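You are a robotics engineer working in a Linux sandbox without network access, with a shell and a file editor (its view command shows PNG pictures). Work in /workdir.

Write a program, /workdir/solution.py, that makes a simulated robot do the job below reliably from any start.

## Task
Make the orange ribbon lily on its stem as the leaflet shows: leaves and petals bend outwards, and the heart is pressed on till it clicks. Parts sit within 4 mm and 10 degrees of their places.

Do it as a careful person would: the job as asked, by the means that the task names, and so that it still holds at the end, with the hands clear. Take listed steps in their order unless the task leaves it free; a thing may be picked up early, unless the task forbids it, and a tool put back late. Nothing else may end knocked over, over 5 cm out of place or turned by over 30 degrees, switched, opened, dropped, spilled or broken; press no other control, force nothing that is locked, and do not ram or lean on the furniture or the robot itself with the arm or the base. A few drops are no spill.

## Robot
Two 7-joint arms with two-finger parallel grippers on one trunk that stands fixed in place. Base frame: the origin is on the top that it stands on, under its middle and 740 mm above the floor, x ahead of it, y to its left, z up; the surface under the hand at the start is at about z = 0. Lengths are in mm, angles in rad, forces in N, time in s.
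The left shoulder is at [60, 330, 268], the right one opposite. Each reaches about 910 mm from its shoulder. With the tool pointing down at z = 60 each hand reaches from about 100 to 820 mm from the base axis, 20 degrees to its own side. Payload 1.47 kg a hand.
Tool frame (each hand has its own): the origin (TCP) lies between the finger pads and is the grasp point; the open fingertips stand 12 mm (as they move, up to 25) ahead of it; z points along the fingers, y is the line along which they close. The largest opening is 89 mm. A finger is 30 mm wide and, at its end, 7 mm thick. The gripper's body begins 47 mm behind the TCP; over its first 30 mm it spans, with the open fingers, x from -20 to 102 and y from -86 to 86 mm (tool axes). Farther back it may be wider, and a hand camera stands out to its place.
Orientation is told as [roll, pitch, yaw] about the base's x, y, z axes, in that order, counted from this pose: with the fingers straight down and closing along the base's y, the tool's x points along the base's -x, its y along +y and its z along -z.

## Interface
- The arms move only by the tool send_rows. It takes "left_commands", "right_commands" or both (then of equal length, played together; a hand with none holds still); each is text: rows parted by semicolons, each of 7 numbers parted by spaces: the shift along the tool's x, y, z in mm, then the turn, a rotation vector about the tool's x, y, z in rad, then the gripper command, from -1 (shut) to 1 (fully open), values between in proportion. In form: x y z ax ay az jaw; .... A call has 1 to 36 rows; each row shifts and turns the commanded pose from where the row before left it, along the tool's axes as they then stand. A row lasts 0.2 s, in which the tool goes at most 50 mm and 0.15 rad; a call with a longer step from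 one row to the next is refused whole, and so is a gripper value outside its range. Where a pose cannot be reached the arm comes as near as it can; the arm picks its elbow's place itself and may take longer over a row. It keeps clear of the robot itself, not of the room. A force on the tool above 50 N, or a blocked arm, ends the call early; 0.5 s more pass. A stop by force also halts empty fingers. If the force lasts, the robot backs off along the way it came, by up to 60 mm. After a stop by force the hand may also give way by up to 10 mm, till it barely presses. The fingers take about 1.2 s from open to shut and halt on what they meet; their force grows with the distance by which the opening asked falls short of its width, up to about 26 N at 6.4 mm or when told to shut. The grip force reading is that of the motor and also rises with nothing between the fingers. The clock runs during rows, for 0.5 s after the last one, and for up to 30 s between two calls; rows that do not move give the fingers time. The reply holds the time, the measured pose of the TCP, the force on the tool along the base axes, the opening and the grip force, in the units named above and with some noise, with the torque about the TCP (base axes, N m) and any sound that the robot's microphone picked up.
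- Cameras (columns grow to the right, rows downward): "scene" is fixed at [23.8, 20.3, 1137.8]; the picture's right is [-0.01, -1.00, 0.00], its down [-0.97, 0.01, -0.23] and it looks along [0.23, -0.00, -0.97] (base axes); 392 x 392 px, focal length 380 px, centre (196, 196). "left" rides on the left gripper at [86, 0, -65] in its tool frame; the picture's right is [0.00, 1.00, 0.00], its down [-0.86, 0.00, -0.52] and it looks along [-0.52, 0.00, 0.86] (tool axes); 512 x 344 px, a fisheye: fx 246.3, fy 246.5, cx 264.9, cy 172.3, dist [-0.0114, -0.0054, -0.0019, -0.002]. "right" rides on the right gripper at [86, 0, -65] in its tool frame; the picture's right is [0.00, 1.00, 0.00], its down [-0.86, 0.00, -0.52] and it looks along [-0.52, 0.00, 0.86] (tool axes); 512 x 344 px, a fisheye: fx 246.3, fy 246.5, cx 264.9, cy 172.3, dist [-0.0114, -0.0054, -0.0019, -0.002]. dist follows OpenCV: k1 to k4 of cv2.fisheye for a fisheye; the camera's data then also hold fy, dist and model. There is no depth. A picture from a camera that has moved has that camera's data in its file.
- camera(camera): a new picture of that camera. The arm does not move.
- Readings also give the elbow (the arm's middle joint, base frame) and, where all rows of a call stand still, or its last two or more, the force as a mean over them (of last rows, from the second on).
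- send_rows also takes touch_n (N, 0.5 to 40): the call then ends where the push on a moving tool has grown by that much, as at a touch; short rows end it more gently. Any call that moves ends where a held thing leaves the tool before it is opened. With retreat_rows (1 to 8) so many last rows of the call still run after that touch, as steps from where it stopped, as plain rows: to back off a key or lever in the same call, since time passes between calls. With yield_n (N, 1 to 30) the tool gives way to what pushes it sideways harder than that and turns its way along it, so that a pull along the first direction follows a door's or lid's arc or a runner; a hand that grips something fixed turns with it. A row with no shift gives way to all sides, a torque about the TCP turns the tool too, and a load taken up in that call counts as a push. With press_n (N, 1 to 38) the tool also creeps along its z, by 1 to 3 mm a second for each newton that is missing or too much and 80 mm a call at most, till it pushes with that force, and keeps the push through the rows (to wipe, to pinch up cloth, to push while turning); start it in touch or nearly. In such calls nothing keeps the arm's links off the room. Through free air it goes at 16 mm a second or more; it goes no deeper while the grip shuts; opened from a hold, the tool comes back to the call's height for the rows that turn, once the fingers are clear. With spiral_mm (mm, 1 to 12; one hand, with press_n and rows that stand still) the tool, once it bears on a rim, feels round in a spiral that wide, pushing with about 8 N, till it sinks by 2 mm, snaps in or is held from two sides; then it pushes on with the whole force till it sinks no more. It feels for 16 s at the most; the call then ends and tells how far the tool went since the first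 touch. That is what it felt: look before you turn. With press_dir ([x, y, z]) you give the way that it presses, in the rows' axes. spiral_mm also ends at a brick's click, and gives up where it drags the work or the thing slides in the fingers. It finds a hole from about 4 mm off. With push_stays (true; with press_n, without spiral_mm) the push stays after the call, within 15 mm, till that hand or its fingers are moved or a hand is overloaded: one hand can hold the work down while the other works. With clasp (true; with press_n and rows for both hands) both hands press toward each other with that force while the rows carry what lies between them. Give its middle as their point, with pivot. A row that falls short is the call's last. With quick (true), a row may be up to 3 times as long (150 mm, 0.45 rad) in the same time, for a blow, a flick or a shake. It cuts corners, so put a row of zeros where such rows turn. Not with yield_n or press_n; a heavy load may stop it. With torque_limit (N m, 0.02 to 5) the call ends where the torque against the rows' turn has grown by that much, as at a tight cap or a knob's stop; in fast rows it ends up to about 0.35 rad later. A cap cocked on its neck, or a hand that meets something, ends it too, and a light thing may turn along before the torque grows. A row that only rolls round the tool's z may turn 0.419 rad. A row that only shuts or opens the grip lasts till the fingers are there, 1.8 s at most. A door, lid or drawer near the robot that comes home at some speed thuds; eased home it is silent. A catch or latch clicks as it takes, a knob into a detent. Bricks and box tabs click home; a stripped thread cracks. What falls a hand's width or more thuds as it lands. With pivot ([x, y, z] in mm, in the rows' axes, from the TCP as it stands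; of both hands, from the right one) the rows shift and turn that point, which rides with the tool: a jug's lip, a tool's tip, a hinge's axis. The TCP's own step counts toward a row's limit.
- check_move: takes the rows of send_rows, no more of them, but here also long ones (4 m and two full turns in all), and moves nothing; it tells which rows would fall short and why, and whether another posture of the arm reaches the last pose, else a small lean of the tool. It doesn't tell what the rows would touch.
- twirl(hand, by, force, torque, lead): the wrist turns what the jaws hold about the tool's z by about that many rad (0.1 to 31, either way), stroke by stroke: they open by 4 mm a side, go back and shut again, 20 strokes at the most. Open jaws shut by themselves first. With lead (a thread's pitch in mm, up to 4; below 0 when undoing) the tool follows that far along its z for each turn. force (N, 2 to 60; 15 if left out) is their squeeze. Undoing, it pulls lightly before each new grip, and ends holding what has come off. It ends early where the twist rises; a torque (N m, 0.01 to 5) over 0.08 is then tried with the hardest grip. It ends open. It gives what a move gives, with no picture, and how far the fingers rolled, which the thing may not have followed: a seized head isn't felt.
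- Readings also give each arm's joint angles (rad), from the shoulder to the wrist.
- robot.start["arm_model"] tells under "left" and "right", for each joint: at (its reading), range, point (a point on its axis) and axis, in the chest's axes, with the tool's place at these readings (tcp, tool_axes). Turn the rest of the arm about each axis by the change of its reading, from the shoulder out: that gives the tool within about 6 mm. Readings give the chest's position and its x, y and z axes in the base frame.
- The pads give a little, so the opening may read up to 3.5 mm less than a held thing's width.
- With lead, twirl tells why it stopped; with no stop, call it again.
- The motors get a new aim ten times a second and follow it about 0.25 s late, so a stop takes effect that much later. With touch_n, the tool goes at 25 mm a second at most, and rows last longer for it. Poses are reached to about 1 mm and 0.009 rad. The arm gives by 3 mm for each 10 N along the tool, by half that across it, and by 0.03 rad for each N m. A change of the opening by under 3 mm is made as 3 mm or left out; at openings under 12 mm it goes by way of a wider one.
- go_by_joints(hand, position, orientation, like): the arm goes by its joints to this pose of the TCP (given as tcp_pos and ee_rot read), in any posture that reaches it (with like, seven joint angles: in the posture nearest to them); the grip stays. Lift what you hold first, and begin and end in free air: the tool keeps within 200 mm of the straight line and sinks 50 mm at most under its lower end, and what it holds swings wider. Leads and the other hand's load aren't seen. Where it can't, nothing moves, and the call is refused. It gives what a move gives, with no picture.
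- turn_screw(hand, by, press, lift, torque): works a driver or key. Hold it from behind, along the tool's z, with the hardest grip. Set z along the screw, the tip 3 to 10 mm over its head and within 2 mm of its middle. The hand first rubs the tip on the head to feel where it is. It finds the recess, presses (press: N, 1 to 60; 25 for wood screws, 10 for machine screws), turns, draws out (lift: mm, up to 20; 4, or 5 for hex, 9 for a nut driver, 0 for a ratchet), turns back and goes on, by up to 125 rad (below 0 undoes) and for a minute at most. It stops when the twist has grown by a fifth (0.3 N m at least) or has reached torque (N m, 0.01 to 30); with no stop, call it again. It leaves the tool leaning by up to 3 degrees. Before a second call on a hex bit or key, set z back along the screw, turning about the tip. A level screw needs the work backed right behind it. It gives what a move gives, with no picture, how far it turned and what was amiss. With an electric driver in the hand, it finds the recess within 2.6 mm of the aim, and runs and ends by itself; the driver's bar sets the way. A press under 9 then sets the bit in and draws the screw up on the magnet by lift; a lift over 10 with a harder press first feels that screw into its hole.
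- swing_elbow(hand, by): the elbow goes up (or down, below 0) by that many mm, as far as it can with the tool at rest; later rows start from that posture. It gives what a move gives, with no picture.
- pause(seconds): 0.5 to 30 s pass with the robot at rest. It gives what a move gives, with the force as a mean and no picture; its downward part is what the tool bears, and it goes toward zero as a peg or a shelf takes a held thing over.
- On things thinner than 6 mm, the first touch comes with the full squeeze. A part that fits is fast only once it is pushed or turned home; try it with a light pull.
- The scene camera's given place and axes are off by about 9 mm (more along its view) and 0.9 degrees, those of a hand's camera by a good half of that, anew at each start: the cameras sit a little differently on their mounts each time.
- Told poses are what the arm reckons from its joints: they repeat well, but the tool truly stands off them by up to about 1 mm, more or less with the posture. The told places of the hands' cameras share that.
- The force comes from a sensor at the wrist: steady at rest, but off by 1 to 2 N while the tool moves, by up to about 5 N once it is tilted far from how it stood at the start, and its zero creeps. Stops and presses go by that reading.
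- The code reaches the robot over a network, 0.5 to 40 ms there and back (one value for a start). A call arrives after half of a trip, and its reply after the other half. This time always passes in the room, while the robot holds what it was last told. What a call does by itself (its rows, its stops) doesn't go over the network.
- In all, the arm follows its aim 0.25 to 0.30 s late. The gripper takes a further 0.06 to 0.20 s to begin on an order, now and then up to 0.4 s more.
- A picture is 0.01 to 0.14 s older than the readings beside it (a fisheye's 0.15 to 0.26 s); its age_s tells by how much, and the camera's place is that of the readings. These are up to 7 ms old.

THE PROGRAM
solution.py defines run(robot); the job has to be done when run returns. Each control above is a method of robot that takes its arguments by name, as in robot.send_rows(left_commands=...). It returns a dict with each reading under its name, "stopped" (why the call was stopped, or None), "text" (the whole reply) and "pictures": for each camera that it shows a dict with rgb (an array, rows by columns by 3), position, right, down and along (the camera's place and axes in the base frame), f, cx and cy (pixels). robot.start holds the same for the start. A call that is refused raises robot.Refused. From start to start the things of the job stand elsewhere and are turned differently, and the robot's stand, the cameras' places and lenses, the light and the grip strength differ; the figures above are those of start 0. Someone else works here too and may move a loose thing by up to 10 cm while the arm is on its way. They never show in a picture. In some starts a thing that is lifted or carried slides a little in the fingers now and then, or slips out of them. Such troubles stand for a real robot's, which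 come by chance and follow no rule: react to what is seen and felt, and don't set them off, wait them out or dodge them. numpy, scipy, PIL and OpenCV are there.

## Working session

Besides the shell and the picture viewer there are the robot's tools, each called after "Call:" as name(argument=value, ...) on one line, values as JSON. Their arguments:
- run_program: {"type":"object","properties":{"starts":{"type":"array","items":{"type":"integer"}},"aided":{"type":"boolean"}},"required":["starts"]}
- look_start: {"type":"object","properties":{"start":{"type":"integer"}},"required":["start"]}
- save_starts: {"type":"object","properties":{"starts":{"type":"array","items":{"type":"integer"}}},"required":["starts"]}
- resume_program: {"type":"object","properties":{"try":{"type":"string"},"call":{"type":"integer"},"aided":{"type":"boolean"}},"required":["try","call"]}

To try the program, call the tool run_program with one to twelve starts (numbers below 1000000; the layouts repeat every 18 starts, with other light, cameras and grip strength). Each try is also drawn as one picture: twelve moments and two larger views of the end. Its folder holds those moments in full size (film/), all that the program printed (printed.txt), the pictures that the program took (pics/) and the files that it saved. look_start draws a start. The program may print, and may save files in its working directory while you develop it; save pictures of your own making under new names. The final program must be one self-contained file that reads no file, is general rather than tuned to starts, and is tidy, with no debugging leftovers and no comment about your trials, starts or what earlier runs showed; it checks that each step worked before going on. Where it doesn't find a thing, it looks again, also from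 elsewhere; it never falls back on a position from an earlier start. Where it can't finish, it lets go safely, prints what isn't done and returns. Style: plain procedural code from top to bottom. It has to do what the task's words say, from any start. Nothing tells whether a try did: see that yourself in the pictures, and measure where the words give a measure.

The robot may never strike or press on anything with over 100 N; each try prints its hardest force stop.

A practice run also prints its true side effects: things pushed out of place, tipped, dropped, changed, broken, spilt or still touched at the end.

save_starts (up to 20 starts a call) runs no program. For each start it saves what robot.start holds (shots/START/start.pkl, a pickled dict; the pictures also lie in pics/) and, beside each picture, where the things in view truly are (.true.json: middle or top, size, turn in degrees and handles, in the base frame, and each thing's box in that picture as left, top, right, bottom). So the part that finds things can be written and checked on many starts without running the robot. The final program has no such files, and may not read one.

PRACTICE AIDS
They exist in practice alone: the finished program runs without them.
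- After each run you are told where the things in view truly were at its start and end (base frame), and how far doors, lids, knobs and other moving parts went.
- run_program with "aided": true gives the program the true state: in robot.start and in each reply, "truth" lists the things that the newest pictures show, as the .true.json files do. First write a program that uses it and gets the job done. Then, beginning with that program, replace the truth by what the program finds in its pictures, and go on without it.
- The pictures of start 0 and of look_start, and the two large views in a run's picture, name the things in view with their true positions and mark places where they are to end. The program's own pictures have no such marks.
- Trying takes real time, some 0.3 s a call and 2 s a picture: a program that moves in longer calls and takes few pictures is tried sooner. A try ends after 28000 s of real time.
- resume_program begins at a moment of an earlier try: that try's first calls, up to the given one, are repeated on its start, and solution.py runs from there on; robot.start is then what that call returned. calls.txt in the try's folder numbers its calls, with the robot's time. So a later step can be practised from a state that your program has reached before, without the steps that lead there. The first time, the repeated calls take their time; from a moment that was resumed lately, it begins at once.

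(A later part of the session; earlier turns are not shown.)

```bash
cd /workdir && cat src/j_plan.py src/k_route.py
```

```text
# ---------------------------------------------------------------- grasps, and the room that they need

GRASPS, PINCHES = {}, {}


@functools.lru_cache
def gripper_points(opening):
    """Points all over a gripper: close together on the fingers, wider apart farther back."""
    points = []
    for k, (low, high) in enumerate(gripper_boxes(opening)):
        counts = np.ceil((high - low) / (7 if k < 4 else 22)).astype(int) + 1
        grid = np.stack(np.meshgrid(*map(np.linspace, low, high, counts)), -1).reshape(-1, 3)
        points.append(grid[np.sum((grid == low) | (grid == high), 1) > (k < 12) - (k < 2)])
    return np.vstack(points)


def gripper_distance(points, opening):
    """How far the nearest of each row of points, given in the tool frame, is from the gripper."""
    x, y, z = np.moveaxis(points.astype(np.float32), -1, 0)
    nearest = np.full(x.shape[:-1], np.inf)
    for low, high in gripper_boxes(opening).astype(np.float32):
        beyond = [np.maximum(np.maximum(a - v, v - b), 0) for v, a, b in zip((x, y, z), low, high)]
        nearest = np.minimum(nearest, (beyond[0] ** 2 + beyond[1] ** 2 + beyond[2] ** 2).min(-1, initial=1e6))
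    return np.sqrt(nearest)


def points_of(things, centre):
    """Points on these things round a centre, thinned out with the distance from it."""
    points = np.vstack([np.zeros((0, 3))] + [apply(thing["T"], thing["shape"]["points"])
                                             for thing in things if "points" in thing["shape"]])
    distance = np.linalg.norm(points - centre, axis=1)
    points, size = points[distance < 300], np.select([distance < 45, distance < 80], [2, 4], 9)[distance < 300]
    return points[np.unique(np.column_stack([np.round(points / size[:, None]), size]), axis=0, return_index=True)[1]]


def clearance(tools, openings, things, least=0.5):
    """For many tool poses, the room between the gripper and the solids or things; it is exact only above least."""
    room = np.zeros(len(tools))
    if not len(tools):
        return room
    centre = tools[:, :3, 3].mean(0)
    span = np.linalg.norm(tools[:, :3, 3] - centre, axis=1).max()
    obstacles = points_of(things, centre)
    solids = [name for name in SOLIDS if name != "flower" and solid_distance(centre, [name]) < span + 320]
    for opening in np.unique(openings):
        chosen = np.flatnonzero(np.broadcast_to(openings, room.shape) == opening)
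        for rows in np.array_split(chosen, len(chosen) // 150 + 1):
            points = gripper_points(opening) @ tools[rows, :3, :3].transpose(0, 2, 1) + tools[rows, None, :3, 3]
            room[rows] = points[..., 2].min(1)
            points, rows = points[room[rows] > least], rows[room[rows] > least]
            room[rows] = solid_distance(points, solids).min(1)
            rows = rows[room[rows] > least]
            local = (obstacles - tools[rows, None, :3, 3]) @ tools[rows, :3, :3]
            room[rows] = np.minimum(room[rows], gripper_distance(local, opening))
    return room


def rated(kind, tips):
    """Make grasps of these poses of the fingertips in a part's frame: centred on what lies between the pads, and
    the cheaper the more of the part the pads touch."""
    if len(tips) > 100:
        return rated(kind, tips[:100]) + rated(kind, tips[100:])
    x, y, z = np.moveaxis((SHAPES[kind]["points"] - tips[:, None, :3, 3]) @ tips[:, :3, :3], -1, 0)
    margin = np.minimum(15 - np.abs(x), np.minimum(-z, z + 38))
    low, high = np.where(margin > 0, y, 40).min(1), np.where(margin > 0, y, -40).max(1)
    touch = np.min([np.sum(ramp(margin, 0, 4) * np.exp(-np.abs(y - edge[:, None])), 1) for edge in (low, high)], 0)
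    width = np.maximum(high - low, 0)
    opening = np.maximum(2 * np.round(width / 2) + 7, 13)
    centre = np.column_stack([0 * width, (low + high) / 2, -fingertip(width)])
    local = np.stack([x, y, z], -1) - centre[:, None]
    free = touch > 0.25
    for size in np.unique(opening[free]):
        rows = free & (opening == size)
        free[rows] = gripper_distance(local[rows], size) > 2
    tools = lifted(tips, times(tips[:, :3, :3], centre))
    return [dict(tool=tools[k], width=width[k], opening=opening[k], cost=3 / touch[k] ** 0.8) for k in np.flatnonzero(free)]


def build_grasps():
    """The grasps with which parts can be put in: blades by their edges, rings by the rim, the heart by its bud.
    Where a blade is hemmed in, it can also be pinched by its faces."""
    for kind in PARTS:
        if kind in BLADES:
            points, turns = [blade_point(kind, along, 1.0) * (1, 0, 1) for along in (0.43, 0.56, 0.68)], (0, 180)
        else:
            points, turns = ([8.2 * Z], range(0, 360, 30)) if kind in RINGS else ([BALL_MIDDLE * Z], (0, 180))
        spots = ((0, 0, 8), (0, 0, 3), (7, 0, 6), (-7, 0, 6), (11, 0, 3), (-11, 0, 3))
        if kind not in GRASPS:
            GRASPS[kind] = rated(kind, np.array([
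                pose(point) @ spin(Z, angle) @ spin(Y, lean) @ pose(spot)
                for point, angle, lean, spot in itertools.product(points, turns, range(0, 360, 12), spots)]))
    for kind in BLADES:
        tips = []
        for along, across in itertools.product((0.2, 0.4, 0.6, 0.8), (-1.0, 1.0)):
            edge, rib, onward = blade_point(kind, np.array([along, along, along + 0.05]), np.array([across, 0, 0]))
            tips += [frame(edge, rib - edge, onward - rib) @ spin(Z, flip) @ spin(Y, lean) @ spin(X, tilt) @ pose(depth * Z)
                     for flip, lean, tilt, depth in itertools.product((0, 180), range(-90, 91, 30), (-15, 0, 15), (6, 10))]
        PINCHES[kind] = [dict(grasp, cost=grasp["cost"] + 5) for grasp in rated(kind, np.array(tips)) if grasp["width"] < 12]


def makeshift_grasps(part):
    """Grasps from above across a lying blade or heart: on its foot, to pass it on, or anywhere else, to move it."""
    kind, T = part["kind"], part["T"]
    if kind in RINGS or T[2, 2] > 0.97:
        return []
    spine = [(pose(height * Z), Z) for height in (-5, -1, 3, 6)]
    for along in (0.3, 0.6, 0.9) * (kind in BLADES):
        here, onward = blade_point(kind, np.array([along, along + 0.05]), 0.0)
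        spine.append((pose(here), onward - here))
    tips = []
    for place, way in spine:
        way = unit(T[:3, :3] @ way)
        for yaw, lean, tilt in itertools.product((0, 20, 160, 180, 200, 340), (-25, 0, 25), (-20, -10, 0, 10, 20)):
            tool = frame((T @ place)[:3, 3], -Z, way) @ spin(Z, yaw) @ spin(Y, lean) @ spin(X, tilt)
            reach = 12 * (place[2, 3] < 10) * (way @ tool[:3, 2])
            tips += [tool @ pose((reach + depth) * Z) for depth in (1, 2, 3, 4.5, 7)]
    return rated(kind, inverse(T) @ np.array(tips))


def column(grasps, name):
    return np.array([grasp[name] for grasp in grasps])


def cost_of(option):
    return option["cost"]


def lifted(poses, by):
    poses = poses.copy()
    poses[..., :3, 3] += by
    return poses


def way_out(tools, distance=45):
    return lifted(tools, -distance * tools[..., :3, 2])


def cramp(room):
    """The cost of having little room."""
    return np.where(room > 0.7, 4 / (np.maximum(room, 0) + 0.5), np.inf)


def lean_cost(tools):
    return 1.5 * (1 + tools[..., 2, 2]) + 4 * np.maximum(0, tools[..., 2, 0])


def pose_key(hand, T):
    return hand, np.round(T[:3] * (4, 4, 4, 1 / 15)).astype(int).tobytes()


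def arm_cost(hand, *tools):
    """The cost of the best postures for these tool poses."""
    total = 0
    for T in tools:
        key = pose_key(hand, T)
        if key not in STATE["arm costs"]:
            STATE["arm costs"][key] = min(good_postures(hand, T, alone=True)[1], default=np.inf)
        total += STATE["arm costs"][key]
        if total == np.inf:
            break
    return total


# ---------------------------------------------------------------- the places on the flower

def the(kind):
    return next(thing for thing in THINGS if thing["kind"] == kind)


def seats_for(kind):
    """The vacant places of a kind of part, as the leaflet shows them: on what each lies and where, how deep the part
    goes in, and from where it is best looked at before."""
    if "leaf" in kind:
        angle, hover = (0, (10, 0, 29)) if kind == "long leaf" else (90, (14, 0, 27))
        distance, _, top = SOCKETS[angle]
        base, place, angles, depth = "pot", (distance, 0, top - SLOT_DEPTH), (angle, angle + 180), SLOT_DEPTH
    elif kind == "large ring":
        base, place, angles, depth, hover = "pot", SHOULDER * Z, range(0, 360, 60), PIN_TOP - SHOULDER, (0, 0, 45)
    elif kind == "small ring":
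        base, place, angles, depth, hover = "pot", (SHOULDER + RING_HEIGHT) * Z, range(45, 360, 90), PIN_TOP - SHOULDER - RING_HEIGHT, (0, 0, 32)
    elif kind == "heart":
        base, place, angles, depth, hover = "small ring", (RING_HEIGHT + 2) * Z, range(0, 360, 15), 7.6, (0, 0, 32)
    else:
        base = "large ring" if kind == "wide petal" else "small ring"
        _, count, distance, _ = RINGS[base]
        place, angles, depth, hover = (distance, 0, RING_HEIGHT - SLOT_DEPTH), range(0, 360, 360 // count), SLOT_DEPTH, (4, 0, 24)
    feet = np.array([thing["T"][:3, 3] for thing in at_home()])
    # The heart is let go short of its seat, where the fingers still have room between the petals.
    seats, short = [], 5 if kind == "heart" else 0
    for angle in angles:
        local = spin(Z, angle) @ pose(place)
        T = the(base)["T"] @ local
        if np.linalg.norm(feet - T[:3, 3], axis=1).min() > 5:
            seats.append(dict(base=the(base), local=local, depth=depth, hover=T[:3, :3] @ hover, short=short))
    return seats


def place_of(seat):
    return seat["base"]["T"] @ seat["local"]


def in_seat(part, seat):
    """Is a part, as last measured, in this seat?"""
    T = place_of(seat)
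    return gap(part["T"], T)[0] < 3 and differ(part["kind"], part["T"][:3, :3], T[:3, :3]) < 9


# ---------------------------------------------------------------- choosing how to take a part and where to put it

def whims(part, count):
    """Random costs, so that a part is tried in another way after each failure."""
    return STATE["chance"].random(count) * 2 * min(part["failures"], 3)


def pickings(part, grasps, holder=None):
    """Those grasps for which there is room where the part is now, with the cost of that added, the cheapest first."""
    others = neighbours(middle_of(part), part) + ([gripper_of(holder)] if holder else [])
    tools, openings = part["T"] @ column(grasps, "tool"), column(grasps, "opening")
    cost = column(grasps, "cost") + whims(part, len(grasps))
    cost += np.where(tools[:, 2, 2] < (0.6 if holder else -0.2), lean_cost(tools), np.inf)
    for poses, share in ((tools, 1), (way_out(tools), 0.2), (lifted(tools, 30 * Z), 0.2))[:2 if holder else 3]:
        rows = np.flatnonzero(np.isfinite(cost))
        cost[rows] += share * cramp(clearance(poses[rows], openings[rows], others))
    return [dict(grasps[k], cost=cost[k]) for k in np.argsort(cost) if cost[k] < np.inf]


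def parted(kind, width):
    """The opening that lets go of a part; the heart leaves the fingers little room between the petals."""
    return np.maximum(width + (3.3 if kind == "heart" else 4.5), 12.5)


def placings(part, grasps, leeway=1, spare=0.7):
    """The ways to bring a part to a seat with these grasps and let go there, with that cost added, the cheapest first.
    With more leeway the fingers may brush the petals where a part is let go short of its seat. Some room is kept
    spare for what a closer look may show."""
    seats, options = seats_for(part["kind"]), []
    for seat in seats * bool(grasps):
        others = neighbours(place_of(seat)[:3, 3], part)
        tools = lifted(place_of(seat) @ column(grasps, "tool"), leeway * seat["short"] * Z)
        openings = 2 * np.round(parted(part["kind"], column(grasps, "width")) / 2 - 0.2)
        cost = column(grasps, "cost") + whims(part, 1) + np.where(tools[:, 2, 2] < 0.1, lean_cost(tools), np.inf)
        cost[np.argsort(cost)[2400 // max(len(seats), 4):]] = np.inf
        for poses, share in ((tools, 2), (lifted(tools, seat["depth"] * Z), 1), (way_out(tools), 0.2),
                             (lifted(tools, seat["hover"]), 0.5), (lifted(tools, seat["hover"] + 50 * Z), 0.2)):
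            rows = np.flatnonzero(np.isfinite(cost))
            cost[rows] += share * cramp(clearance(poses[rows], openings[rows], others) - spare)
        options += [dict(grasps[k], cost=cost[k], seat=seat) for k in np.flatnonzero(np.isfinite(cost))]
    return sorted(options, key=cost_of)


def handiest(options, hands, part=None):
    """The cheapest option once the arm's postures count too: at the option's seat, and at the part if it is given."""
    best = None
    for option in options[:400]:
        if best and option["cost"] + 1 > best["cost"]:
            break
        tools = [part["T"] @ option["tool"], way_out(part["T"] @ option["tool"])] if part else []
        if "seat" in option:
            tool = place_of(option["seat"]) @ option["tool"]
            tools += [tool, shifted(tool, option["seat"]["hover"] + 60 * Z)]
        for hand in hands:
            cost = option["cost"] + arm_cost(hand, *tools) / 2
            if cost < (best["cost"] if best else np.inf):
                best = dict(option, cost=cost, hand=hand)
    return best


def room_between(first, seconds):
    """The room between a gripper at one grasp of a part, and the other gripper at each of these grasps."""
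    points = apply(first["tool"], gripper_points(first["opening"]))
    tools, openings = column(seconds, "tool"), column(seconds, "opening")
    local = (points - tools[:, None, :3, 3]) @ tools[:, :3, :3]
    room = np.zeros(len(seconds))
    for opening in np.unique(openings):
        room[openings == opening] = gripper_distance(local[openings == opening], opening)
    return room


def plan_pick(part, hands):
    """How to take a loose part: so that it can go straight to its seat, be passed to the other hand, or at least be
    laid down where there is more room."""
    proper = pickings(part, GRASPS[part["kind"]])
    direct = handiest(placings(part, proper), hands, part)
    if direct and direct["cost"] < 12:
        return direct
    makeshift = makeshift_grasps(part) + PINCHES.get(part["kind"], [])
    firsts = sorted(proper[:60] + (pickings(part, makeshift)[:200] if makeshift else []), key=cost_of)
    seconds = list({id(option["tool"]): option for option in placings(part, GRASPS[part["kind"]])[::-1]}.values())
    seconds = sorted(seconds, key=cost_of)[:120]
    plans = [direct] * bool(direct)
    for first in firsts * bool(seconds):
        limit = min(map(cost_of, plans), default=np.inf) - 1
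        if first["cost"] + 3 + seconds[0]["cost"] < limit:
            onward = column(seconds, "cost") + 2 * cramp(room_between(first, seconds) - 0.7)
            option = dict(first, cost=first["cost"] + 3 + min(onward.min(), 25))
            plans += filter(None, [option["cost"] < limit and handiest([option], hands, part)])
    return min(plans, key=cost_of, default=None)


def grasp_now(hand):
    width = float(reading(hand, "opening"))
    return dict(tool=inverse(STATE[hand]["load"][1]), width=width, opening=max(2 * round(width / 2) + 7, 13), cost=0.0)


def placings_now(hand, spare=0.7):
    """The ways to bring the held part to a seat as it sits in the fingers."""
    return placings(STATE[hand]["load"][0], [grasp_now(hand)], 2.2, spare)


def plan_meeting(hand):
    """A pose in free air in which the other hand can take the held part over, or else at least look at it."""
    part, grip = STATE[hand]["load"]
    grasps = GRASPS[part["kind"]]
    costs = 2 * cramp(room_between(grasp_now(hand), grasps) - 0.7)
    free = [dict(grasp, cost=grasp["cost"] + cost) for grasp, cost in zip(grasps, costs) if cost < np.inf]
    second = handiest(placings(part, free), [other(hand)])
    relative = {hand: pose(), other(hand): grip @ second["tool"]} if second else {hand: pose()}
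    spots = np.array(list(itertools.product((200, 280, 360, 440), range(-240, 241, 60), (150, 220, 300, 380))))
    spots = spots[solid_distance(spots) > 125]
    turns = np.array([pose(R=R) for R in Rotation.random(1500, random_state=0).as_matrix()])
    cost = sum(lean_cost(turns @ T) + 2 * side(which) * (turns @ T)[:, 1, 2] * (1 + ((turns @ T)[:, 1, 2] * side(which) > 0))
               + 3 * np.maximum(0, (turns @ T)[:, 2, 2] + 0.3) + np.maximum(0, -(turns @ T)[:, 0, 2]) for which, T in relative.items())
    cost = cost[:, None] + spots[:, 2] / 150 + np.abs(spots[:, 1]) / 150 + whims(part, len(spots))
    options = []
    for k, j in zip(*np.unravel_index(np.argsort(cost, None)[:400], cost.shape)):
        tools = {which: pose(spots[j]) @ turns[k] @ T for which, T in relative.items()}
        if len(options) > 2 and cost[k, j] + 2 > min(option[0] for option in options):
            break
        total = cost[k, j] + sum(arm_cost(which, T, way_out(T)) / 2 for which, T in tools.items())
        if total < np.inf and clearance(np.array([*tools.values()]), 89, neighbours(spots[j], part), 30).min() > 30:
            options.append((total, tools[hand]))
    return [T for _, T in sorted(options, key=lambda option: option[0])]


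# ---------------------------------------------------------------- ways through the room

LEVERS = np.array([600, 600, 400, 450, 250, 250, 110])


def length_of(postures):
    """About how far the arm sweeps along a row of postures."""
    return np.linalg.norm(np.diff(postures, axis=0) * LEVERS, axis=1).sum()


def gripper_of(hand):
    """A gripper as a thing that stands in the way and in the view."""
    opening = round(float(reading(hand, "opening")))
    shape = mesh([box(low - 0.7, high + 0.7) for low, high in gripper_boxes(opening)])
    return dict(kind="gripper", shape=dict(shape, points=gripper_points(opening)), T=tool_now(hand))


def in_the_way(hand):
    load = STATE[hand]["load"] or [None]
    return [thing for thing in THINGS if thing is not load[0]] + [gripper_of(other(hand))]


def room_at(hand, tools):
    """For these tool poses, the room round the gripper and its load."""
    things = in_the_way(hand)
    room = np.concatenate([clearance(tools[k:k + 4], round(float(reading(hand, "opening"))), things, -99)
                           for k in range(0, len(tools), 4)])
    if STATE[hand]["load"]:
        part, grip = STATE[hand]["load"]
        for k, T in enumerate(tools):
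            points = apply(T @ grip, part["shape"]["points"][::3])
            nearest = cKDTree(points_of(things, points.mean(0))).query(points)[0].min()
            room[k] = min(room[k], nearest, solid_distance(points, [name for name in SOLIDS if name != "flower"]).min())
    return room


def line_posture(hand, start, joints, end):
    """The posture in which a straight move ends, or None if the arm can't make it or would come too near to things."""
    distance, angle = gap(start, end)
    rotation = turn_vector(start[:3, :3].T @ end[:3, :3])
    way = np.array([pose(start[:3, 3] + share * (end - start)[:3, 3], start[:3, :3] @ turn(share * rotation))
                    for share in np.linspace(0, 1, int(distance / 20 + angle / 8) + 3)])
    track = [joints]
    for T in way[1:]:
        choices = postures(hand, T)
        if not len(choices):
            return None
        track.append(choices[np.linalg.norm(choices - track[-1], axis=1).argmin()])
        if np.abs(track[-1] - track[-2]).max() > 0.5:
            return None
    room, own = arm_room(hand, np.array(track), GRIPPER)
    if room.min() < min(10, room[0] - 2) or own.min() < min(-10, own[0] - 2):
        return None
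    room = room_at(hand, way)
    return track[-1] if room.min() > min(15, 0.7 * room[0] - 0.5, 0.7 * room[-1] - 0.5) else None


def lead(hand, T, joints, obstacles):
    """A straight way from a pose near to things out into free air: its end, and the posture there."""
    best = arm_room(hand, joints[None], obstacles=obstacles)[0][0], T, joints
    for length, way in itertools.product((30, 60, 100), (Z, -T[:3, 2], unit(Z - T[:3, 2]))):
        if best[0] > 18:
            break
        end = shifted(T, length * way)
        posture = line_posture(hand, T, joints, end)
        if posture is not None:
            room = arm_room(hand, posture[None], obstacles=obstacles)[0][0]
            best = (room, end, posture) if room > best[0] + 3 else best
    return best[1:]


def find_way(hand, start, end, obstacles, shunned):
    """Postures between which the joints can run straight from one posture to another, or None. Two trees of such
    runs grow from both ends till they meet, at first back along the way the arm came; the shortest of a few is taken."""
    def room_in(joints):
        room, own = arm_room(hand, joints, obstacles=obstacles)
        over_top = -box_distance(tool_poses(hand, joints)[:, :3, 3], (30, -680, -100), (900, 680, 620))
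        bends = 200 * joint_slack(hand, joints), 100 * joints[:, 3] - 40, 22 + 200 * (FOLDED - joints[:, 3]), 100 * joints[:, 1] + 120
        return np.min([room, own - 10, over_top, *bends], 0)

    ends = np.array([start, end])
    cramped = room_in(ends) - 2

    def run_on(a, b):
        way = np.linspace(a, b, int(length_of([a, b]) / 22) + 2)
        needed = np.minimum(22, (cramped + 50 * np.linalg.norm(way[:, None] - ends, axis=2)).min(1))
        free = room_in(way) > needed
        for joints in shunned:
            free &= np.linalg.norm(way - joints, axis=1) > 0.25
        return (b, True) if free.all() else (way[max(free.argmin() - 3, 0)], False)

    def grow(tree, target):
        branch = min(tree, key=lambda branch: length_of([branch[-1], target]))
        reached, arrived = run_on(branch[-1], target)
        tree.append(branch + [reached])
        return arrived

    def shortened(stations):
        for _ in range(4):
            stations = [joints for a, b in zip(stations, stations[1:]) for joints in (a, (a + b) / 2)] + stations[-1:]
            way = [stations[-1]]
            while len(stations) > 1:
                last = len(stations) - 2
                stations = stations[:1 + next(k for k in range(last + 1) if k == last or run_on(way[-1], stations[k])[1])]
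                way.append(stations[-1])
            stations = way
        return stations

    if run_on(start, end)[1]:
        return [start, end]
    ways, trees, trail = [], ([[start]], [[end]]), list(STATE[hand]["trail"])
    for attempt in range(300):
        spread = min(0.25 + len(trees[0]) / 60, 1.0)
        target = start + (end - start) * STATE["chance"].random() + STATE["chance"].normal(0, spread, 7)
        grow(trees[attempt % 2], trail.pop() if trail and attempt > 20 and attempt % 2 == 0 else target)
        if grow(trees[1 - attempt % 2], trees[attempt % 2][-1][-1]):
            ways.append(shortened(trees[0][-1] + trees[1][-1][-2::-1]))
            trees = [[start]], [[end]]
        if len(ways) > 2 or ways and attempt > 100:
            break
    return min(ways, key=length_of, default=None)


def swing_on(hand, start, end, T=None):
    """Run the joints straight to a posture, in legs in which the tool stays near its straight line; return None, or
    else the posture that wasn't reached."""
    tools = tool_poses(hand, np.linspace(start, end, 9))
    track, span = tools[:, :3, 3], np.abs(end - start).max()
    astray = np.linalg.norm(track - np.linspace(track[0], track[-1], 9), axis=1).max()
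    if astray < 120 and track[:, 2].min() > min(track[0, 2], track[-1, 2]) - 30:
        if swing(hand, tools[-1] if T is None else T, end):
            return None if np.abs(joints_now(hand) - end).max() < 0.4 else end
        if gap(aim(hand), tools[0])[0] > 15:
            swing(hand, tools[0], start)
            return end
        if span < 0.4 or np.abs(joints_now(hand) - start).max() > 0.3:
            return end
    middle = (start + end) / 2
    failed = swing_on(hand, start, middle)
    return swing_on(hand, middle, end, T) if failed is None else failed


def travel(hand, T, joints):
    """Go out into free air, over by the joints and in again to a pose, in a given posture."""
    things = [thing for thing in in_the_way(hand)[:-1] if "beads" in thing["shape"]]
    obstacles = cKDTree(np.vstack([(0, 0, -1000), *(apply(thing["T"], thing["shape"]["points"][::3]) for thing in things)]))
    entry, posture = lead(hand, T, joints, obstacles)
    shunned = []
    for _ in range(3):
        start = lead(hand, aim(hand), joints_now(hand), obstacles)[0]
        if gap(start, aim(hand))[0] > 1:
            move(hand, start, step=25)
        way = find_way(hand, joints_now(hand), posture, obstacles, shunned)
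        if way is None:
            if DEBUG: note('   no path', hand, joints_now(hand), posture, arm_room(hand, np.array([joints_now(hand), posture]), obstacles=obstacles))
            return False
        STATE[hand]["trail"] = (STATE[hand]["trail"] + way)[-20:]
        for k in range(1, len(way)):
            failed = swing_on(hand, way[k - 1], way[k], entry if k == len(way) - 1 else None)
            if failed is not None:
                shunned.append(failed)
                break
        else:
            return move(hand, T, step=25)
    return False


def go(hand, T, onward=()):
    """Go to a pose in free air, and tell whether that worked and the onward poses are in reach from there."""
    choices, costs = good_postures(hand, onward[-1] if len(onward) else T)
    distance, angle = gap(aim(hand), T)
    posture = line_posture(hand, aim(hand), joints_now(hand), T) if distance < 200 and angle < 45 else None
    if posture is not None and np.any((np.abs(choices - posture).max(1) < 0.5) & (costs < min(costs, default=0) + 1.5)):
        if reachable(hand, T, *onward) and move(hand, T):
            return True
    tried, there = [], good_postures(hand, T)[0]
    for joints in choices[np.argsort(costs + 0.25 * np.linalg.norm(choices - joints_now(hand), axis=1))]:
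        if len(there) and len(tried) < 3 and all(np.abs(joints - earlier).max() > 0.6 for earlier in tried):
            posture = there[np.linalg.norm(there - joints, axis=1).argmin()]
            if np.abs(posture - joints).max() < 0.9:
                tried.append(joints)
                if travel(hand, T, posture) and (not len(onward) or reachable(hand, *onward)):
                    return True
    for tool in (T, *onward):
        STATE["arm costs"][pose_key(hand, tool)] = arm_cost(hand, tool) + 10
    return False


def park(hand):
    T = resting_pose(hand)
    return gap(aim(hand), T)[0] < 5 or travel(hand, T, STATE[hand]["resting"]) or go(hand, T)


def look_at(hand, points, distance, elevations, earlier=(), handy=None):
    """Take a picture of these points from a free side, unlike the earlier views; None if the hand gets to none."""
    target = points.mean(0)
    sights = np.array([apply(spin(Z, azimuth) @ spin(Y, -elevation), X)
                       for azimuth in range(0, 360, 15) for elevation in elevations])
    things = in_the_way(hand)
    cover = triangles_of([(thing["shape"], thing["T"]) for thing in things if thing["kind"] not in RACK_SLOTS])
    cost = np.array([np.mean(crossings(target + distance * sight, points + 4 * sight, cover), 1) @ (2, 6) for sight in sights])
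    for view in earlier:
        sine = np.linalg.norm(np.cross(sights, unit(view["camera"][:3, 3] - target)), axis=1)
        cost += 8 * np.maximum(0, 0.8 - sine) / len(earlier) ** 0.5
    rolls = np.array([spin(Z, roll) @ inverse(mount(hand)) for roll in range(0, 360, 30)])
    tools = np.concatenate([frame(target + distance * sight, -sight, np.cross(sight, Z)) @ rolls for sight in sights])
    handy = aim(hand) if handy is None else handy
    turning = np.arccos(np.clip((np.einsum("nij,ij->n", tools[:, :3, :3], handy[:3, :3]) - 1) / 2, -1, 1))
    cost = np.repeat(cost, len(rolls)) + 0.7 * turning + 0.5 * lean_cost(tools)
    order = np.argsort(cost)[:400]
    order = order[clearance(tools[order], round(float(reading(hand, "opening"))), things, 20) > 20]
    options = []
    for k in order:
        if len(options) > 3 and cost[k] > sorted(options)[1][0] - 0.5:
            break
        posture_costs = good_postures(hand, tools[k])[1]
        if len(posture_costs):
            options.append((cost[k] + posture_costs[0], k))
    for _, k in sorted(options)[:6]:
        if go(hand, tools[k]):
            return look(hand)
    return None
```

```bash
cd /workdir && cat src/e_arms.py src/f_room.py src/g_motion.py
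```

```text
# ---------------------------------------------------------------- the arms' joints and bulk

ARMS = {}
TRUNK, ELBOW, WRIST, GRIPPER = 7, 8, 12, 16


def read_arms(start):
    chest = np.array(start["chest position"], float)
    for hand in HANDS:
        told = start["arm_model"][hand]
        ARMS[hand] = dict(at=np.array(told["at"]), range=np.array(told["range"]), axis=unit(np.array(told["axis"])),
                          point=np.array(told["point"]) + chest,
                          tool=frame(np.array(told["tcp"]) + chest, told["tool_axes"][2], told["tool_axes"][0]))


def link_motions(hand, joints):
    """For many postures, how each link has turned and shifted since the start."""
    arm = ARMS[hand]
    R, p = np.eye(3)[None], np.zeros((1, 3))
    motions = []
    for axis, point, angle in zip(arm["axis"], arm["point"], (joints - arm["at"]).T):
        step = turn(angle[:, None] * axis)
        R, p = R @ step, p + times(R, point - step @ point)
        motions.append((R, p))
    return motions


def cone_turns(axis, a, b, cosine):
    """Both turns about the axis after which the scalar product of a and b has this value."""
    along_a, along_b = np.sum(a * axis, -1), np.sum(b * axis, -1)
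    size = np.linalg.norm(np.cross(axis, a), axis=-1) * np.linalg.norm(np.cross(axis, b), axis=-1)
    with np.errstate(invalid="ignore"):
        spread = np.arccos((cosine - along_a * along_b) / (size + 1e-12))
    middle = angle_about(axis, a, b)
    return np.concatenate([middle + spread, middle - spread])


def postures(hand, T):
    """The joint angles that put the tool at T, in closed form for a fan of angles of the last joint."""
    arm = ARMS[hand]
    a, p = arm["axis"], arm["point"]
    G = T @ inverse(arm["tool"])
    t7 = np.linspace(*arm["range"][6], 90) - arm["at"][6]
    R6 = G[:3, :3] @ turn(-t7[:, None] * a[6])
    reach = apply(G, p[6]) + R6 @ (p[4] - p[6]) - p[1]
    fore, upper = p[4] - p[3], p[1] - p[3]
    t4 = cone_turns(a[3], fore, upper, (fore @ fore + upper @ upper - np.sum(reach ** 2, 1)) / 2)
    keep = np.flatnonzero(np.isfinite(t4))
    t4, t7, R6, reach = t4[keep], t7[keep % 90], R6[keep % 90], unit(reach[keep % 90])
    if not len(keep):
        return np.zeros((0, 7))
    R4 = turn(t4[:, None] * a[3])
    bent = unit(R4 @ fore - upper)
    normal = unit(np.cross(bent, reach))
    R3 = turn(normal * angle_about(normal, bent, reach)[:, None])
    swing = cone_turns(reach, times(R3, R4 @ a[4]), R6 @ a[5], 0.0)
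    keep = np.flatnonzero(np.isfinite(swing))
    if not len(keep):
        return np.zeros((0, 7))
    rows = keep % len(t4)
    R3 = turn(reach[rows] * swing[keep, None]) @ R3[rows]
    wrist = (R3 @ R4[rows]).transpose(0, 2, 1) @ R6[rows]
    t5 = angle_about(a[4], a[5], wrist @ a[5])
    t6 = -angle_about(a[5], a[4], a[4] @ wrist)
    t2 = np.nan_to_num(cone_turns(a[1], a[2], a[0], R3 @ a[2] @ a[0]))
    R3, R2 = np.concatenate([R3, R3]), turn(t2[:, None] * a[1])
    t1 = angle_about(a[0], R2 @ a[2], R3 @ a[2])
    t3 = -angle_about(a[2], a[0] @ R2, a[0] @ R3)
    joints = np.column_stack([t1, t2, t3, np.tile(np.column_stack([t4[rows], t5, t6, t7[rows]]), (2, 1))])
    joints = (joints + arm["at"] + np.pi) % (2 * np.pi) - np.pi
    return joints[np.all((joints > arm["range"][:, 0]) & (joints < arm["range"][:, 1]), 1)]


def tool_poses(hand, joints):
    R, p = link_motions(hand, joints)[6]
    T = np.tile(np.eye(4), (len(joints), 1, 1))
    T[:, :3, :3], T[:, :3, 3] = R, p
    return T @ ARMS[hand]["tool"]


def hand_balls(opening):
    y, tip = opening / 2, fingertip(opening)
    balls = [((0, 0, -247), 62), ((0, 0, -190), 58), ((0, 0, -135), 58), ((-45, 0, -98), 28), ((55, 0, -115), 40),
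             ((91, 0, -78), 33)]
    finger = [((0, 24, -95), 45), ((3, 28, -62), 35), ((0, y + 30, tip - 66), 22), ((0, y + 10, tip - 50), 22),
              ((0, y + 5, tip - 26), 18), ((8, y + 4, tip - 8), 12), ((-8, y + 4, tip - 8), 12)]
    return balls + finger + [((x, -y, z), radius) for (x, y, z), radius in finger]


def arm_balls(hand, joints):
    """Centres and radii of balls that cover the arm from its foot to the fingertips and the load, for many postures."""
    arm = ARMS[hand]
    shoulder, upper, elbow, wrist = arm["point"][1:5]
    forearm = arm["axis"][4] * np.sign(arm["axis"][4] @ (wrist - elbow))
    rise = arm["axis"][2] * np.sign(arm["axis"][2] @ (elbow - shoulder))
    balls = [(0, shoulder * (1, 1, share), 70) for share in (0.1, 0.4, 0.7)]
    balls += [(1, shoulder + rise * along, 75) for along in (0, 90, 180, 270)] + [(2, elbow, 90)]
    balls += [(3, wrist - forearm * back, radius) for back, radius in ((300, 70), (230, 60), (160, 55), (90, 60), (0, 70))]
    carried = hand_balls(STATE[hand]["opening"])
    if STATE[hand]["load"]:
        part, grip = STATE[hand]["load"]
        carried = hand_balls(reading(hand, "opening")) + [(p, 9) for p in apply(grip, part["shape"]["beads"])]
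    balls += [(6, apply(arm["tool"], p), radius) for p, radius in carried]
    links, points, radii = map(np.array, zip(*balls))
    R, p = (np.stack(np.broadcast_arrays(*motion), 1)[:, links] for motion in zip(*link_motions(hand, joints)))
    return times(R, points) + p, radii.astype(float)


# ---------------------------------------------------------------- room to move

SOLIDS = {}
FOLDED = 2.86  # With the elbow bent farther than this the forearm comes near the shoulder.
FIXED = ("stand", "pole", "camera", "left flange", "left foot", "right flange", "right foot")


def box_distance(points, low, high):
    """Distance from a box, negative inside it."""
    beyond = np.maximum(np.subtract(low, points), np.subtract(points, high))
    return np.linalg.norm(np.maximum(beyond, 0), axis=-1) + np.minimum(beyond.max(-1), 0)


def solid_distance(points, names=None):
    """Distance from the nearest solid. Solids are boxes, or upright cylinders round a box where they have a radius."""
    nearest = np.full(points.shape[:-1], np.inf)
    for name in SOLIDS if names is None else names:
        T, low, high, radius = SOLIDS[name]
        local = apply(inverse(T), points)
        if radius:
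            flat = box_distance(local[..., :2], low[:2], high[:2])
            local, low, high = np.stack([flat, local[..., 2]], -1), (-1000, low[2]), (radius, high[2])
        nearest = np.minimum(nearest, box_distance(local, low, high))
    return nearest


def set_up_room(start):
    """What is there before anything has been seen: the top, the robot's mounts, and a layer not yet looked into."""
    SOLIDS.clear()
    SOLIDS["table"] = pose(), (-2000, -2000, -100), (2000, 2000, 0), 0
    SOLIDS["stand"] = pose(), (-100, 0, 0), (0, 0, 110), 60
    SOLIDS["pole"] = pose(), (-150, -35, 0), (15, 35, 1200), 0
    SOLIDS["camera"] = pose(start["pictures"]["scene"]["position"]), (-90, -90, -40), (90, 90, 100), 0
    for hand in HANDS:
        foot = pose(ARMS[hand]["point"][1] * (1, 1, 0))
        SOLIDS[f"{hand} flange"] = foot, (0, 0, 0), (0, 0, 14), 65
        SOLIDS[f"{hand} foot"] = foot, (0, 0, 0), (0, 0, 150), 48
    SOLIDS["unknown"] = pose(), (170, -2000, 0), (2000, 2000, 200), 0


def ball_gaps(centres, radii, others, other_radii):
    """For each posture, the least gap between two sets of balls."""
    squares = (np.sum(centres ** 2, -1)[..., None] + np.sum(others ** 2, -1)[:, None]
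               - 2 * centres @ others.transpose(0, 2, 1))
    return (np.sqrt(np.maximum(squares, 0)) - radii[:, None] - other_radii).min((1, 2))


def arm_room(hand, joints, last=None, alone=False, obstacles=None):
    """For many postures, the room of the arm's balls up to a last one: to the solids, the other arm (taken as parked
    if this one is to work alone) and a tree of obstacle points, and to the arm itself."""
    centres, radii = arm_balls(hand, joints)
    others, other_radii = arm_balls(other(hand), (STATE[other(hand)]["resting"] if alone else joints_now(other(hand)))[None])
    moving = slice(TRUNK - 2, last)
    distance = solid_distance(centres[:, moving], [name for name in SOLIDS if hand not in name and name != "flower"])
    if obstacles is not None:
        distance = np.minimum(distance, obstacles.query(centres[:, moving], distance_upper_bound=130)[0])
    elif "flower" in SOLIDS:
        links = slice(WRIST + 1 - moving.start)
        distance[:, links] = np.minimum(distance[:, links], solid_distance(centres[:, moving][:, links], ["flower"]))
    mutual = ball_gaps(centres[:, moving], radii[moving], others, other_radii + 12)
    own = ball_gaps(centres[:, WRIST:], radii[WRIST:], centres[:, :TRUNK], radii[:TRUNK])
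    return np.minimum((distance - radii[moving]).min(1), mutual), own


def joint_slack(hand, joints):
    limits = ARMS[hand]["range"]
    return np.minimum(joints - limits[:, 0], limits[:, 1] - joints).min(1)


def resting_pose(hand):
    return pose((360, 600 * side(hand), 380), turn(Z * 0.7 * side(hand)) @ DOWN)


def resting_posture(hand):
    """The posture of a parked arm, with its elbow high and out of the other arm's way."""
    joints = postures(hand, resting_pose(hand))
    elbows = arm_balls(hand, joints)[0][:, ELBOW - 1]
    return joints[np.argmax(elbows @ (0, 0.3 * side(hand), 1) + 300 * np.minimum(joint_slack(hand, joints), 0.4))]


def good_postures(hand, T, alone=False):
    """The postures for a tool pose that keep the arm clear, with their costs, the best first."""
    joints = postures(hand, T)
    if not len(joints):
        return joints, np.zeros(0)
    slack, (room, own) = joint_slack(hand, joints), arm_room(hand, joints, GRIPPER, alone)
    centres = arm_balls(hand, joints)[0]
    across = np.maximum(0, 80 - side(hand) * centres[:, TRUNK:GRIPPER, 1]).mean(1)
    cost = (2 - centres[:, ELBOW - 1, 2] / 300 + across / 40 + 10 * np.maximum(0, 0.35 - slack)
            + np.maximum(0, 50 - own) / 15 + np.maximum(0, 40 - room) / 10 + 0.2 * np.abs(joints[:, 2])
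            + 0.5 * np.maximum(0, abs(joints[:, 4]) - 1.5) + 0.3 * np.maximum(0, np.abs(joints[:, 0]) - 1.8)
            + 4 * np.maximum(0, 0.75 - joints[:, 3]) + 5 * np.maximum(0, -0.85 - joints[:, 1])
            + 30 * np.maximum(0, joints[:, 3] - FOLDED))
    order = [k for k in np.argsort(cost) if room[k] > 8 and own[k] > -5 and slack[k] > 0.08]
    return joints[order], cost[order]


# ---------------------------------------------------------------- moving the arms

STATE = {}
FULL_OPENING = 89.0


def other(hand):
    return HANDS[1 - HANDS.index(hand)]


def side(hand):
    return 1 - 2 * HANDS.index(hand)


def reading(hand, name):
    return np.array(STATE["reply"][f"{hand}_{name}"], float)


def joints_now(hand):
    return reading(hand, "joint angles")


def tcp_now(hand):
    return pose(reading(hand, "tcp_pos"), Rotation.from_euler("xyz", reading(hand, "ee_rot")).as_matrix() @ DOWN)


def tool_of(hand, tcp):
    """The frame between the finger pads, which lies a little off the told TCP."""
    return shifted(tcp @ pose(STATE[hand]["offset"]), STATE[hand]["shift"])


def tcp_of(hand, tool):
    return shifted(tool @ pose(-STATE[hand]["offset"]), -STATE[hand]["shift"])


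def tool_now(hand):
    return tool_of(hand, tcp_now(hand))


def aim(hand):
    return tool_of(hand, STATE[hand]["aim"])


def mount(hand):
    """The camera in the frame between the finger pads."""
    return pose(-STATE[hand]["offset"]) @ STATE[hand]["told mount"] @ STATE[hand]["error"]


def rows_through(hand, poses, step, angle=0.14):
    rows, here = [], STATE[hand]["aim"]
    for T in poses:
        T = tcp_of(hand, T)
        way, rotation = T[:3, 3] - here[:3, 3], turn_vector(here[:3, :3].T @ T[:3, :3])
        count = int(max(1, np.ceil(np.linalg.norm(way) / step), np.ceil(np.linalg.norm(rotation) / angle)))
        for k in range(count):
            rows.append(np.r_[way @ here[:3, :3] @ turn(rotation * k / count), rotation] / count)
        here = T
    return rows, here


def commands(hand, rows):
    jaw = 2 * STATE[hand]["opening"] / FULL_OPENING - 1
    return {f"{hand}_commands": "; ".join(" ".join(f"{value:.6f}" for value in (*row, jaw)) for row in rows)}


def reachable(hand, *poses):
    rows, _ = rows_through(hand, poses, 150, 0.5)
    return "every row" in STATE["robot"].check_move(**commands(hand, rows))["text"]


def move(hand, *poses, step=40, still=2, **options):
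    """Go through the poses on straight lines and come to rest; tell whether the last one was reached."""
    rows, end = rows_through(hand, poses, step)
    calls = [rows[first:first + 28] for first in range(0, len(rows) or 1, 28)]
    calls[-1] += [np.zeros(6)] * still
    for call in calls:
        STATE["reply"] = STATE["robot"].send_rows(**commands(hand, call), **options)
        STATE["clicked"] |= "snap" in STATE["reply"]["text"] or "click" in STATE["reply"]["text"]
        if STATE["reply"]["stopped"]:
            break
    distance, angle = gap(tcp_now(hand), end)
    arrived = not STATE["reply"]["stopped"] and distance < 9 and angle < 4
    STATE[hand]["aim"] = end if arrived else tcp_now(hand)
    carry(hand)
    return arrived


def carry(hand):
    """Keep the known pose of a held part with the hand; one that has slipped out is somewhere underneath."""
    if STATE[hand]["load"]:
        part, grip = STATE[hand]["load"]
        part["T"] = tool_now(hand) @ grip
        if "held thing" in (STATE["reply"]["stopped"] or ""):
            STATE["reply"] = STATE["robot"].pause(seconds=1.5)
        if reading(hand, "opening") < 0.5:
            if DEBUG: note('   SLIPPED OUT', part['kind'], middle_of(part))
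            STATE[hand]["load"] = None
            part["T"] = shifted(part["T"], (15 - middle_of(part)[2]) * Z)


def set_opening(hand, opening):
    STATE[hand]["opening"] = float(np.clip(opening, 0, FULL_OPENING))
    move(hand, still=4)


def swing(hand, T, joints):
    """Go to a pose by the joints, in a given posture."""
    tcp = tcp_of(hand, T)
    if DEBUG: before = joints_now(hand)
    try:
        STATE["reply"] = STATE["robot"].go_by_joints(
            hand=hand, position=tcp[:3, 3].tolist(), like=joints.tolist(),
            orientation=Rotation.from_matrix(tcp[:3, :3] @ DOWN).as_euler("xyz").tolist())
    except STATE["robot"].Refused:
        if DEBUG: SWINGS.append((hand, joints_now(hand), joints, None, joints_now(other(hand))))
        return False
    if DEBUG: SWINGS.append((hand, before, joints, joints_now(hand), joints_now(other(hand))))
    arrived = gap(tcp_now(hand), tcp)[0] < 5
    STATE[hand]["aim"] = tcp if arrived else tcp_now(hand)
    carry(hand)
    return arrived


def begin(robot):
    STATE.update(robot=robot, reply=robot.start, chance=np.random.default_rng(0), stale=False, clicked=False, checked=False)
    STATE["arm costs"] = {}
    read_arms(robot.start)
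    set_up_room(robot.start)
    for hand in HANDS:
        STATE[hand] = dict(aim=tcp_now(hand), opening=FULL_OPENING, offset=np.zeros(3), shift=np.zeros(3), error=pose(),
                           load=None, sure=False, rest=np.zeros(3), trail=[])
        STATE[hand]["told mount"] = inverse(tcp_now(hand)) @ told_camera(robot.start["pictures"][hand])
        STATE[hand]["resting"] = resting_posture(hand)
```

```bash
cd /workdir && cat q2.py q3.py cpl.py xdev.py ed.py sm.py mk.sh; cat x8.py x12.py
```

```text
from sv import *
from cpl import *
rows=[]
for run,s in [(27,33),(27,34),(27,35),(27,36),(27,38),(27,39),(30,42),(30,44),(30,45),(30,48),(30,43)]:
    cp(run,s)
    for f in sorted(glob.glob(f'runs/{run:03d}_start{s}/shots/*_measure.pkl'))[-2:]:
        if pickle.load(open(f,'rb'))[1][0]['kind']!='heart': continue
        views,found,standing,c=load(f); part=found[0]; standing=standing+found[1:]
        give=(15,15,15,5,5,5)
        base=best_fit([dict(part)],views,(1.5,),give,standing)
        rivals=[thing_at('heart',part['T']@pose(BALL_MIDDLE*Z)@spin(Z,a)@spin(X,t)@spin(Z,-a)@pose(-BALL_MIDDLE*Z)) for t in (6,12) for a in range(0,360,60)]
        t0=time.time(); best=best_fit(rivals,views,(5,4,3,2,1.5),give,standing)
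        print(s,f[-17:-12],round(base['support'],2),round(base['merit']),'|',round(best['support'],2),round(best['merit']),(best['T']-part['T'])[:3,3],round(differ('heart',best['T'][:3,:3],part['T'][:3,:3]),1),round(time.time()-t0,1),sorted(round(r['merit']) for r in rivals))
        if s==43: rows+=[cv2.resize(draw2(v,[best],40,5,apply(best['T'],12*Z),standing),(400,400)) for v in views[:3]]
sheet(rows,'v/a.png',3)
from cpl import *
for run,s,n,xy in [(30,40,1869,(522,253)),(30,47,1106,(376,219))]:
    cp(run,s,n); part=near(*xy); print(s,part['kind'],part['T'][:3,3],part['T'][:3,2],part['failures'])
    print({k:(v[0][:3,3],v[0][:3,2],np.round(v[1]),np.round(v[2])) for k,v in SOLIDS.items() if k in('leaflet','wall')})
    print([(t['kind'],middle_of(t)) for t in THINGS if not t['home'] and np.linalg.norm(middle_of(t)-middle_of(part))<200])
    print('solid dist',solid_distance(sample_points(part),set(SOLIDS)-{'table','flower'}).round())
    for name,g in (('proper',GRASPS[part['kind']]),('makeshift',makeshift_grasps(part)),('pinch',PINCHES[part['kind']])):
        p=pickings(part,g); print(name,len(g),len(p),[(round(o['cost'],1),(part['T']@o['tool'])[:3,2],[round(arm_cost(h,part['T']@o['tool']),1) for h in HANDS]) for o in p[:3]])
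    for h in HANDS: print(h,(plan_pick(part,[h]) or {}).get('cost'))
from dev import *
class R: n=0
def cp(run,start,n=None):
    fs=sorted(glob.glob(f'/workdir/runs/{run:03d}_start{start}/cp/0*.pkl')); f=fs[-1] if n is None else [f for f in fs if int(f[-9:-4])<=n][-1]
    st,reply,th,so,ar,n=pickle.load(open(f,'rb'))
    if not SHAPES: build_shapes()
    if not GRASPS: build_grasps()
    STATE.update(st); STATE.update({'reply':reply,'arm costs':{}}); THINGS[:]=[dict(t,shape=SHAPES[t['kind']]) for t in th]; SOLIDS.clear(); SOLIDS.update(so); ARMS.update(ar)
    for t in THINGS:
        if 'seat' in t: t['seat']=dict(t['seat'],base=the(t['seat']['base']['kind']))
    return n
def near(*xy): return min(THINGS,key=lambda t:np.linalg.norm(middle_of(t)[:len(xy)]-xy))


# dev overlay
import pickle,sys,time,os,traceback
DEBUG=True
np.set_printoptions(precision=2,suppress=True,linewidth=250)
LAST=[]; SWINGS=[]
T0=time.time(); LIMIT={'fail':6,'time':4000}; COUNT={'rounds':0,'done':0}
class Enough(Exception): pass
def note(*a):
    with open('log.txt','a') as f: print(f"{STATE['robot'].n:5d} {time.time()-T0:5.0f}",*a,file=f)
class Counted:
    def __init__(s,r): s.r=r; s.n=0; s.start=r.start; s.Refused=r.Refused
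    def __getattr__(s,k):
        f=getattr(s.r,k)
        def g(**a):
            s.n+=1
            try: out=f(**a)
            except s.Refused as e: s.n-=1; note('   REFUSED',k,str(e)[:120]); raise
            if out.get('stopped'): note('   STOPPED',k,out['stopped'][:140])
            snd=[l for l in out.get('text','').split('\n') if 'sound' in l.lower() or 'heard' in l.lower()]
            if snd: note('   SOUND',snd)
            return out
        return g
def slim(v): return {k:(x.astype(np.uint8) if k=='rgb' else x) for k,x in v.items() if k not in('paint','open')}
def bare(ts): return [{k:x for k,x in t.items() if k!='shape'} for t in ts]
def shot(name,views,things,standing,centre=None):
    os.makedirs('shots',exist_ok=True)
    views=LAST if name=='measure' else views
    pickle.dump(([slim(v) for v in views],bare(things),bare(standing),centre),open(next(f for k in range(99) for f in [f"shots/{STATE['robot'].n:05d}_{name}{k or ''}.pkl"] if not os.path.exists(f)),'wb'))
def checkpoint(name):
    os.makedirs('cp',exist_ok=True)
    open(f'cp/{name}.pkl','wb').write(pickle.dumps(({k:v for k,v in STATE.items() if k not in('robot','reply','arm costs')},{k:v for k,v in STATE['reply'].items() if k!='pictures'},bare(THINGS),SOLIDS,ARMS,STATE['robot'].n)))
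def restore(robot,path):
    st,reply,th,so,ar,n=pickle.load(open(path,'rb')); build_shapes(); build_grasps()
    STATE.update(st); STATE.update({'robot':robot,'reply':reply,'arm costs':{}}); robot.n=n; THINGS[:]=[dict(t,shape=SHAPES[t['kind']]) for t in th]; SOLIDS.update(so); ARMS.update(ar)
def progress(to_do):
    checkpoint(f"{STATE['robot'].n:05d}"); COUNT.setdefault('first',len(to_do))
    if COUNT['rounds']-(COUNT['first']-len(to_do))>=LIMIT['fail'] or time.time()-T0>LIMIT['time'] or COUNT['first']-len(to_do)>=LIMIT.get('parts',99): raise Enough()
    COUNT['rounds']+=1
_still=still_to_do
def still_to_do(): return [k for k in _still() if k not in LIMIT.get('skip',())]
_go=go
def go(hand,T,onward=()):
    ok=_go(hand,T,onward)
    if not ok: note('   no way',hand,sys._getframe(1).f_code.co_name,T[:3,3],T[:3,2])
    return ok
_run=run
def guarded(f,*a):
    try: f(*a)
    except Enough: print('enough')
    except Exception: note(traceback.format_exc()); print(traceback.format_exc()[-300:])
    pickle.dump(SWINGS,open('swings.pkl','wb')); print('refused',sum(s[3] is None for s in SWINGS),'of',len(SWINGS),end=' ')
    print('home',sum(t['home'] for t in THINGS)-1,'rounds',COUNT['rounds'],'calls',STATE['robot'].n,'real',round(time.time()-T0))
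def run(robot): guarded(_run,Counted(robot))
def sub(f,*pairs):
    s=open('/workdir/src/'+f).read()
    for a,b in zip(pairs[::2],pairs[1::2]):
        assert s.count(a)==1,(f,a,s.count(a))
        s=s.replace(a,b)
    open('/workdir/src/'+f,'w').write(s)
def between(f,a,b,new):
    s=open('/workdir/src/'+f).read(); i=s.index(a); j=s.index(b,i) if b else len(s)
    open('/workdir/src/'+f,'w').write(s[:i]+new+s[j:])
# one line per round
import sys,re,glob
run=int(sys.argv[1]); starts=sys.argv[2:] or sorted((f.split('start')[1].split('/')[0] for f in glob.glob(f'runs/{run:03d}_start*/log.txt')),key=int)
for s in starts:
    s,_,lim=s.partition(':'); out=[]; cur=None
    for l in open(f'runs/{run:03d}_start{s}/log.txt'):
        w=l.replace('np.float64','').split()
        if len(w)<3 or not w[0].isdigit():
            if 'Error' in l: out.append(l.strip()[:80])
            continue
        k=w[2]
        if k in('PART','STOCK'):
            if lim and int(w[0])>int(lim): break
            out.append(f"\n {w[0]} "+(''.join(x[0] for x in w[3:5]).replace('[','')+('^' if 'slot' in w else '') if k=='PART' else 'STOCK')); first=True
        elif not out: continue
        elif k=='refit':
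            v=float(re.search(r' (\d\.\d+) \[',l).group(1))
            if v<=.6: out.append(f'refit{v}')
        elif k=='plan' and w[3]=='None': out.append('noplan')
        elif k=='touched': out.append('t')
        elif k=='take': out.append('HO' if w[5]!='None' else 'noHO')
        elif k=='STOPPED': out.append('STOP('+('touch' if 'touch' in l else 'left' if 'left the' in l else l.split(':')[1][:25])+')')
        elif k=='SLIPPED': out.append('SLIP')
        elif k=='HOLDS': out.append('FAST')
        elif k=='SOUND': out.append(l.split('heard: ')[-1].strip("']\n"))
        elif k=='still':
            v=float(re.search(r' (\d\.\d+) \[',l).group(1))
            if v<=.4: out.append(f'gone:{w[4]}{v}')
        elif k=='register' and float(w[4])<=.45: out.append('reg'+w[4])
        elif k=='measure' and (float(w[4])<.5 or float(w[5])<.3): out.append(f'meas{w[4]}/{w[5]}')
        elif k=='no' and w[3]=='room': out.append('noroom')
        elif k=='no' and w[3]=='way' and w[5]!='look_at': out.append('noway:'+w[5])
        elif k=='feel': out.append('f')
        elif k=='occupant':
            m=re.search(r' (\d\.\d+) (\d+) (\w+)',l); out.append(m.group(1)[1:]+('' if m.group(3)=='True' else 'OUT'))
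        elif k=='follow': out.append('FOLLOW')
        elif k=='laid': out.append('laid')
        elif k=='sliding': out.append('slide')
    rounds=' '.join(out).split('\n')
    clean=[r for r in rounds if re.fullmatch(r' \d+ \w+\^? (t )?(HO )?(t )?f (f )?\.(5[6-9]|[6-9]\d?) ?',r)]
    print('==',s,'clean',len(clean),'|'+'|'.join(r for r in rounds if r.strip() and r not in clean))
cd /workdir; cat src/*.py xdev.py $1 > solution.py; python und.py solution.py
LIMIT.update(fail=16,time=6000)
LIMIT.update(fail=1,time=6000,parts=1)
def explain(hand,tag):
    part=STATE[hand]['load'][0]; g=grasp_now(hand)
    for seat in seats_for(part['kind']):
        T=place_of(seat)@g['tool']; others=neighbours(place_of(seat)[:3,3],part)
        note('   EXPL',tag,place_of(seat)[:3,3],g['tool'][:3,3],[float(clearance(P[None],np.array([34.]),others,-9)[0].round(1)) for P in (T,shifted(T,seat['depth']*Z),way_out(T),shifted(T,seat['hover']),shifted(T,seat['hover']+50*Z))],[(o['kind'],float(clearance(T[None],np.array([34.]),[o],-9)[0].round(1))) for o in others if clearance(T[None],np.array([34.]),[o],-9)[0]<6])
_hr=has_room
def has_room(hand,seat):
    explain(hand,'after'); return _hr(hand,seat)
_pi=put_in
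def put_in(hand,seat):
    explain(hand,'before'); return _pi(hand,seat)
def run(robot):
    r=Counted(robot); restore(r,'/workdir/runs/027_start34/cp/01105.pkl'); guarded(work)
```

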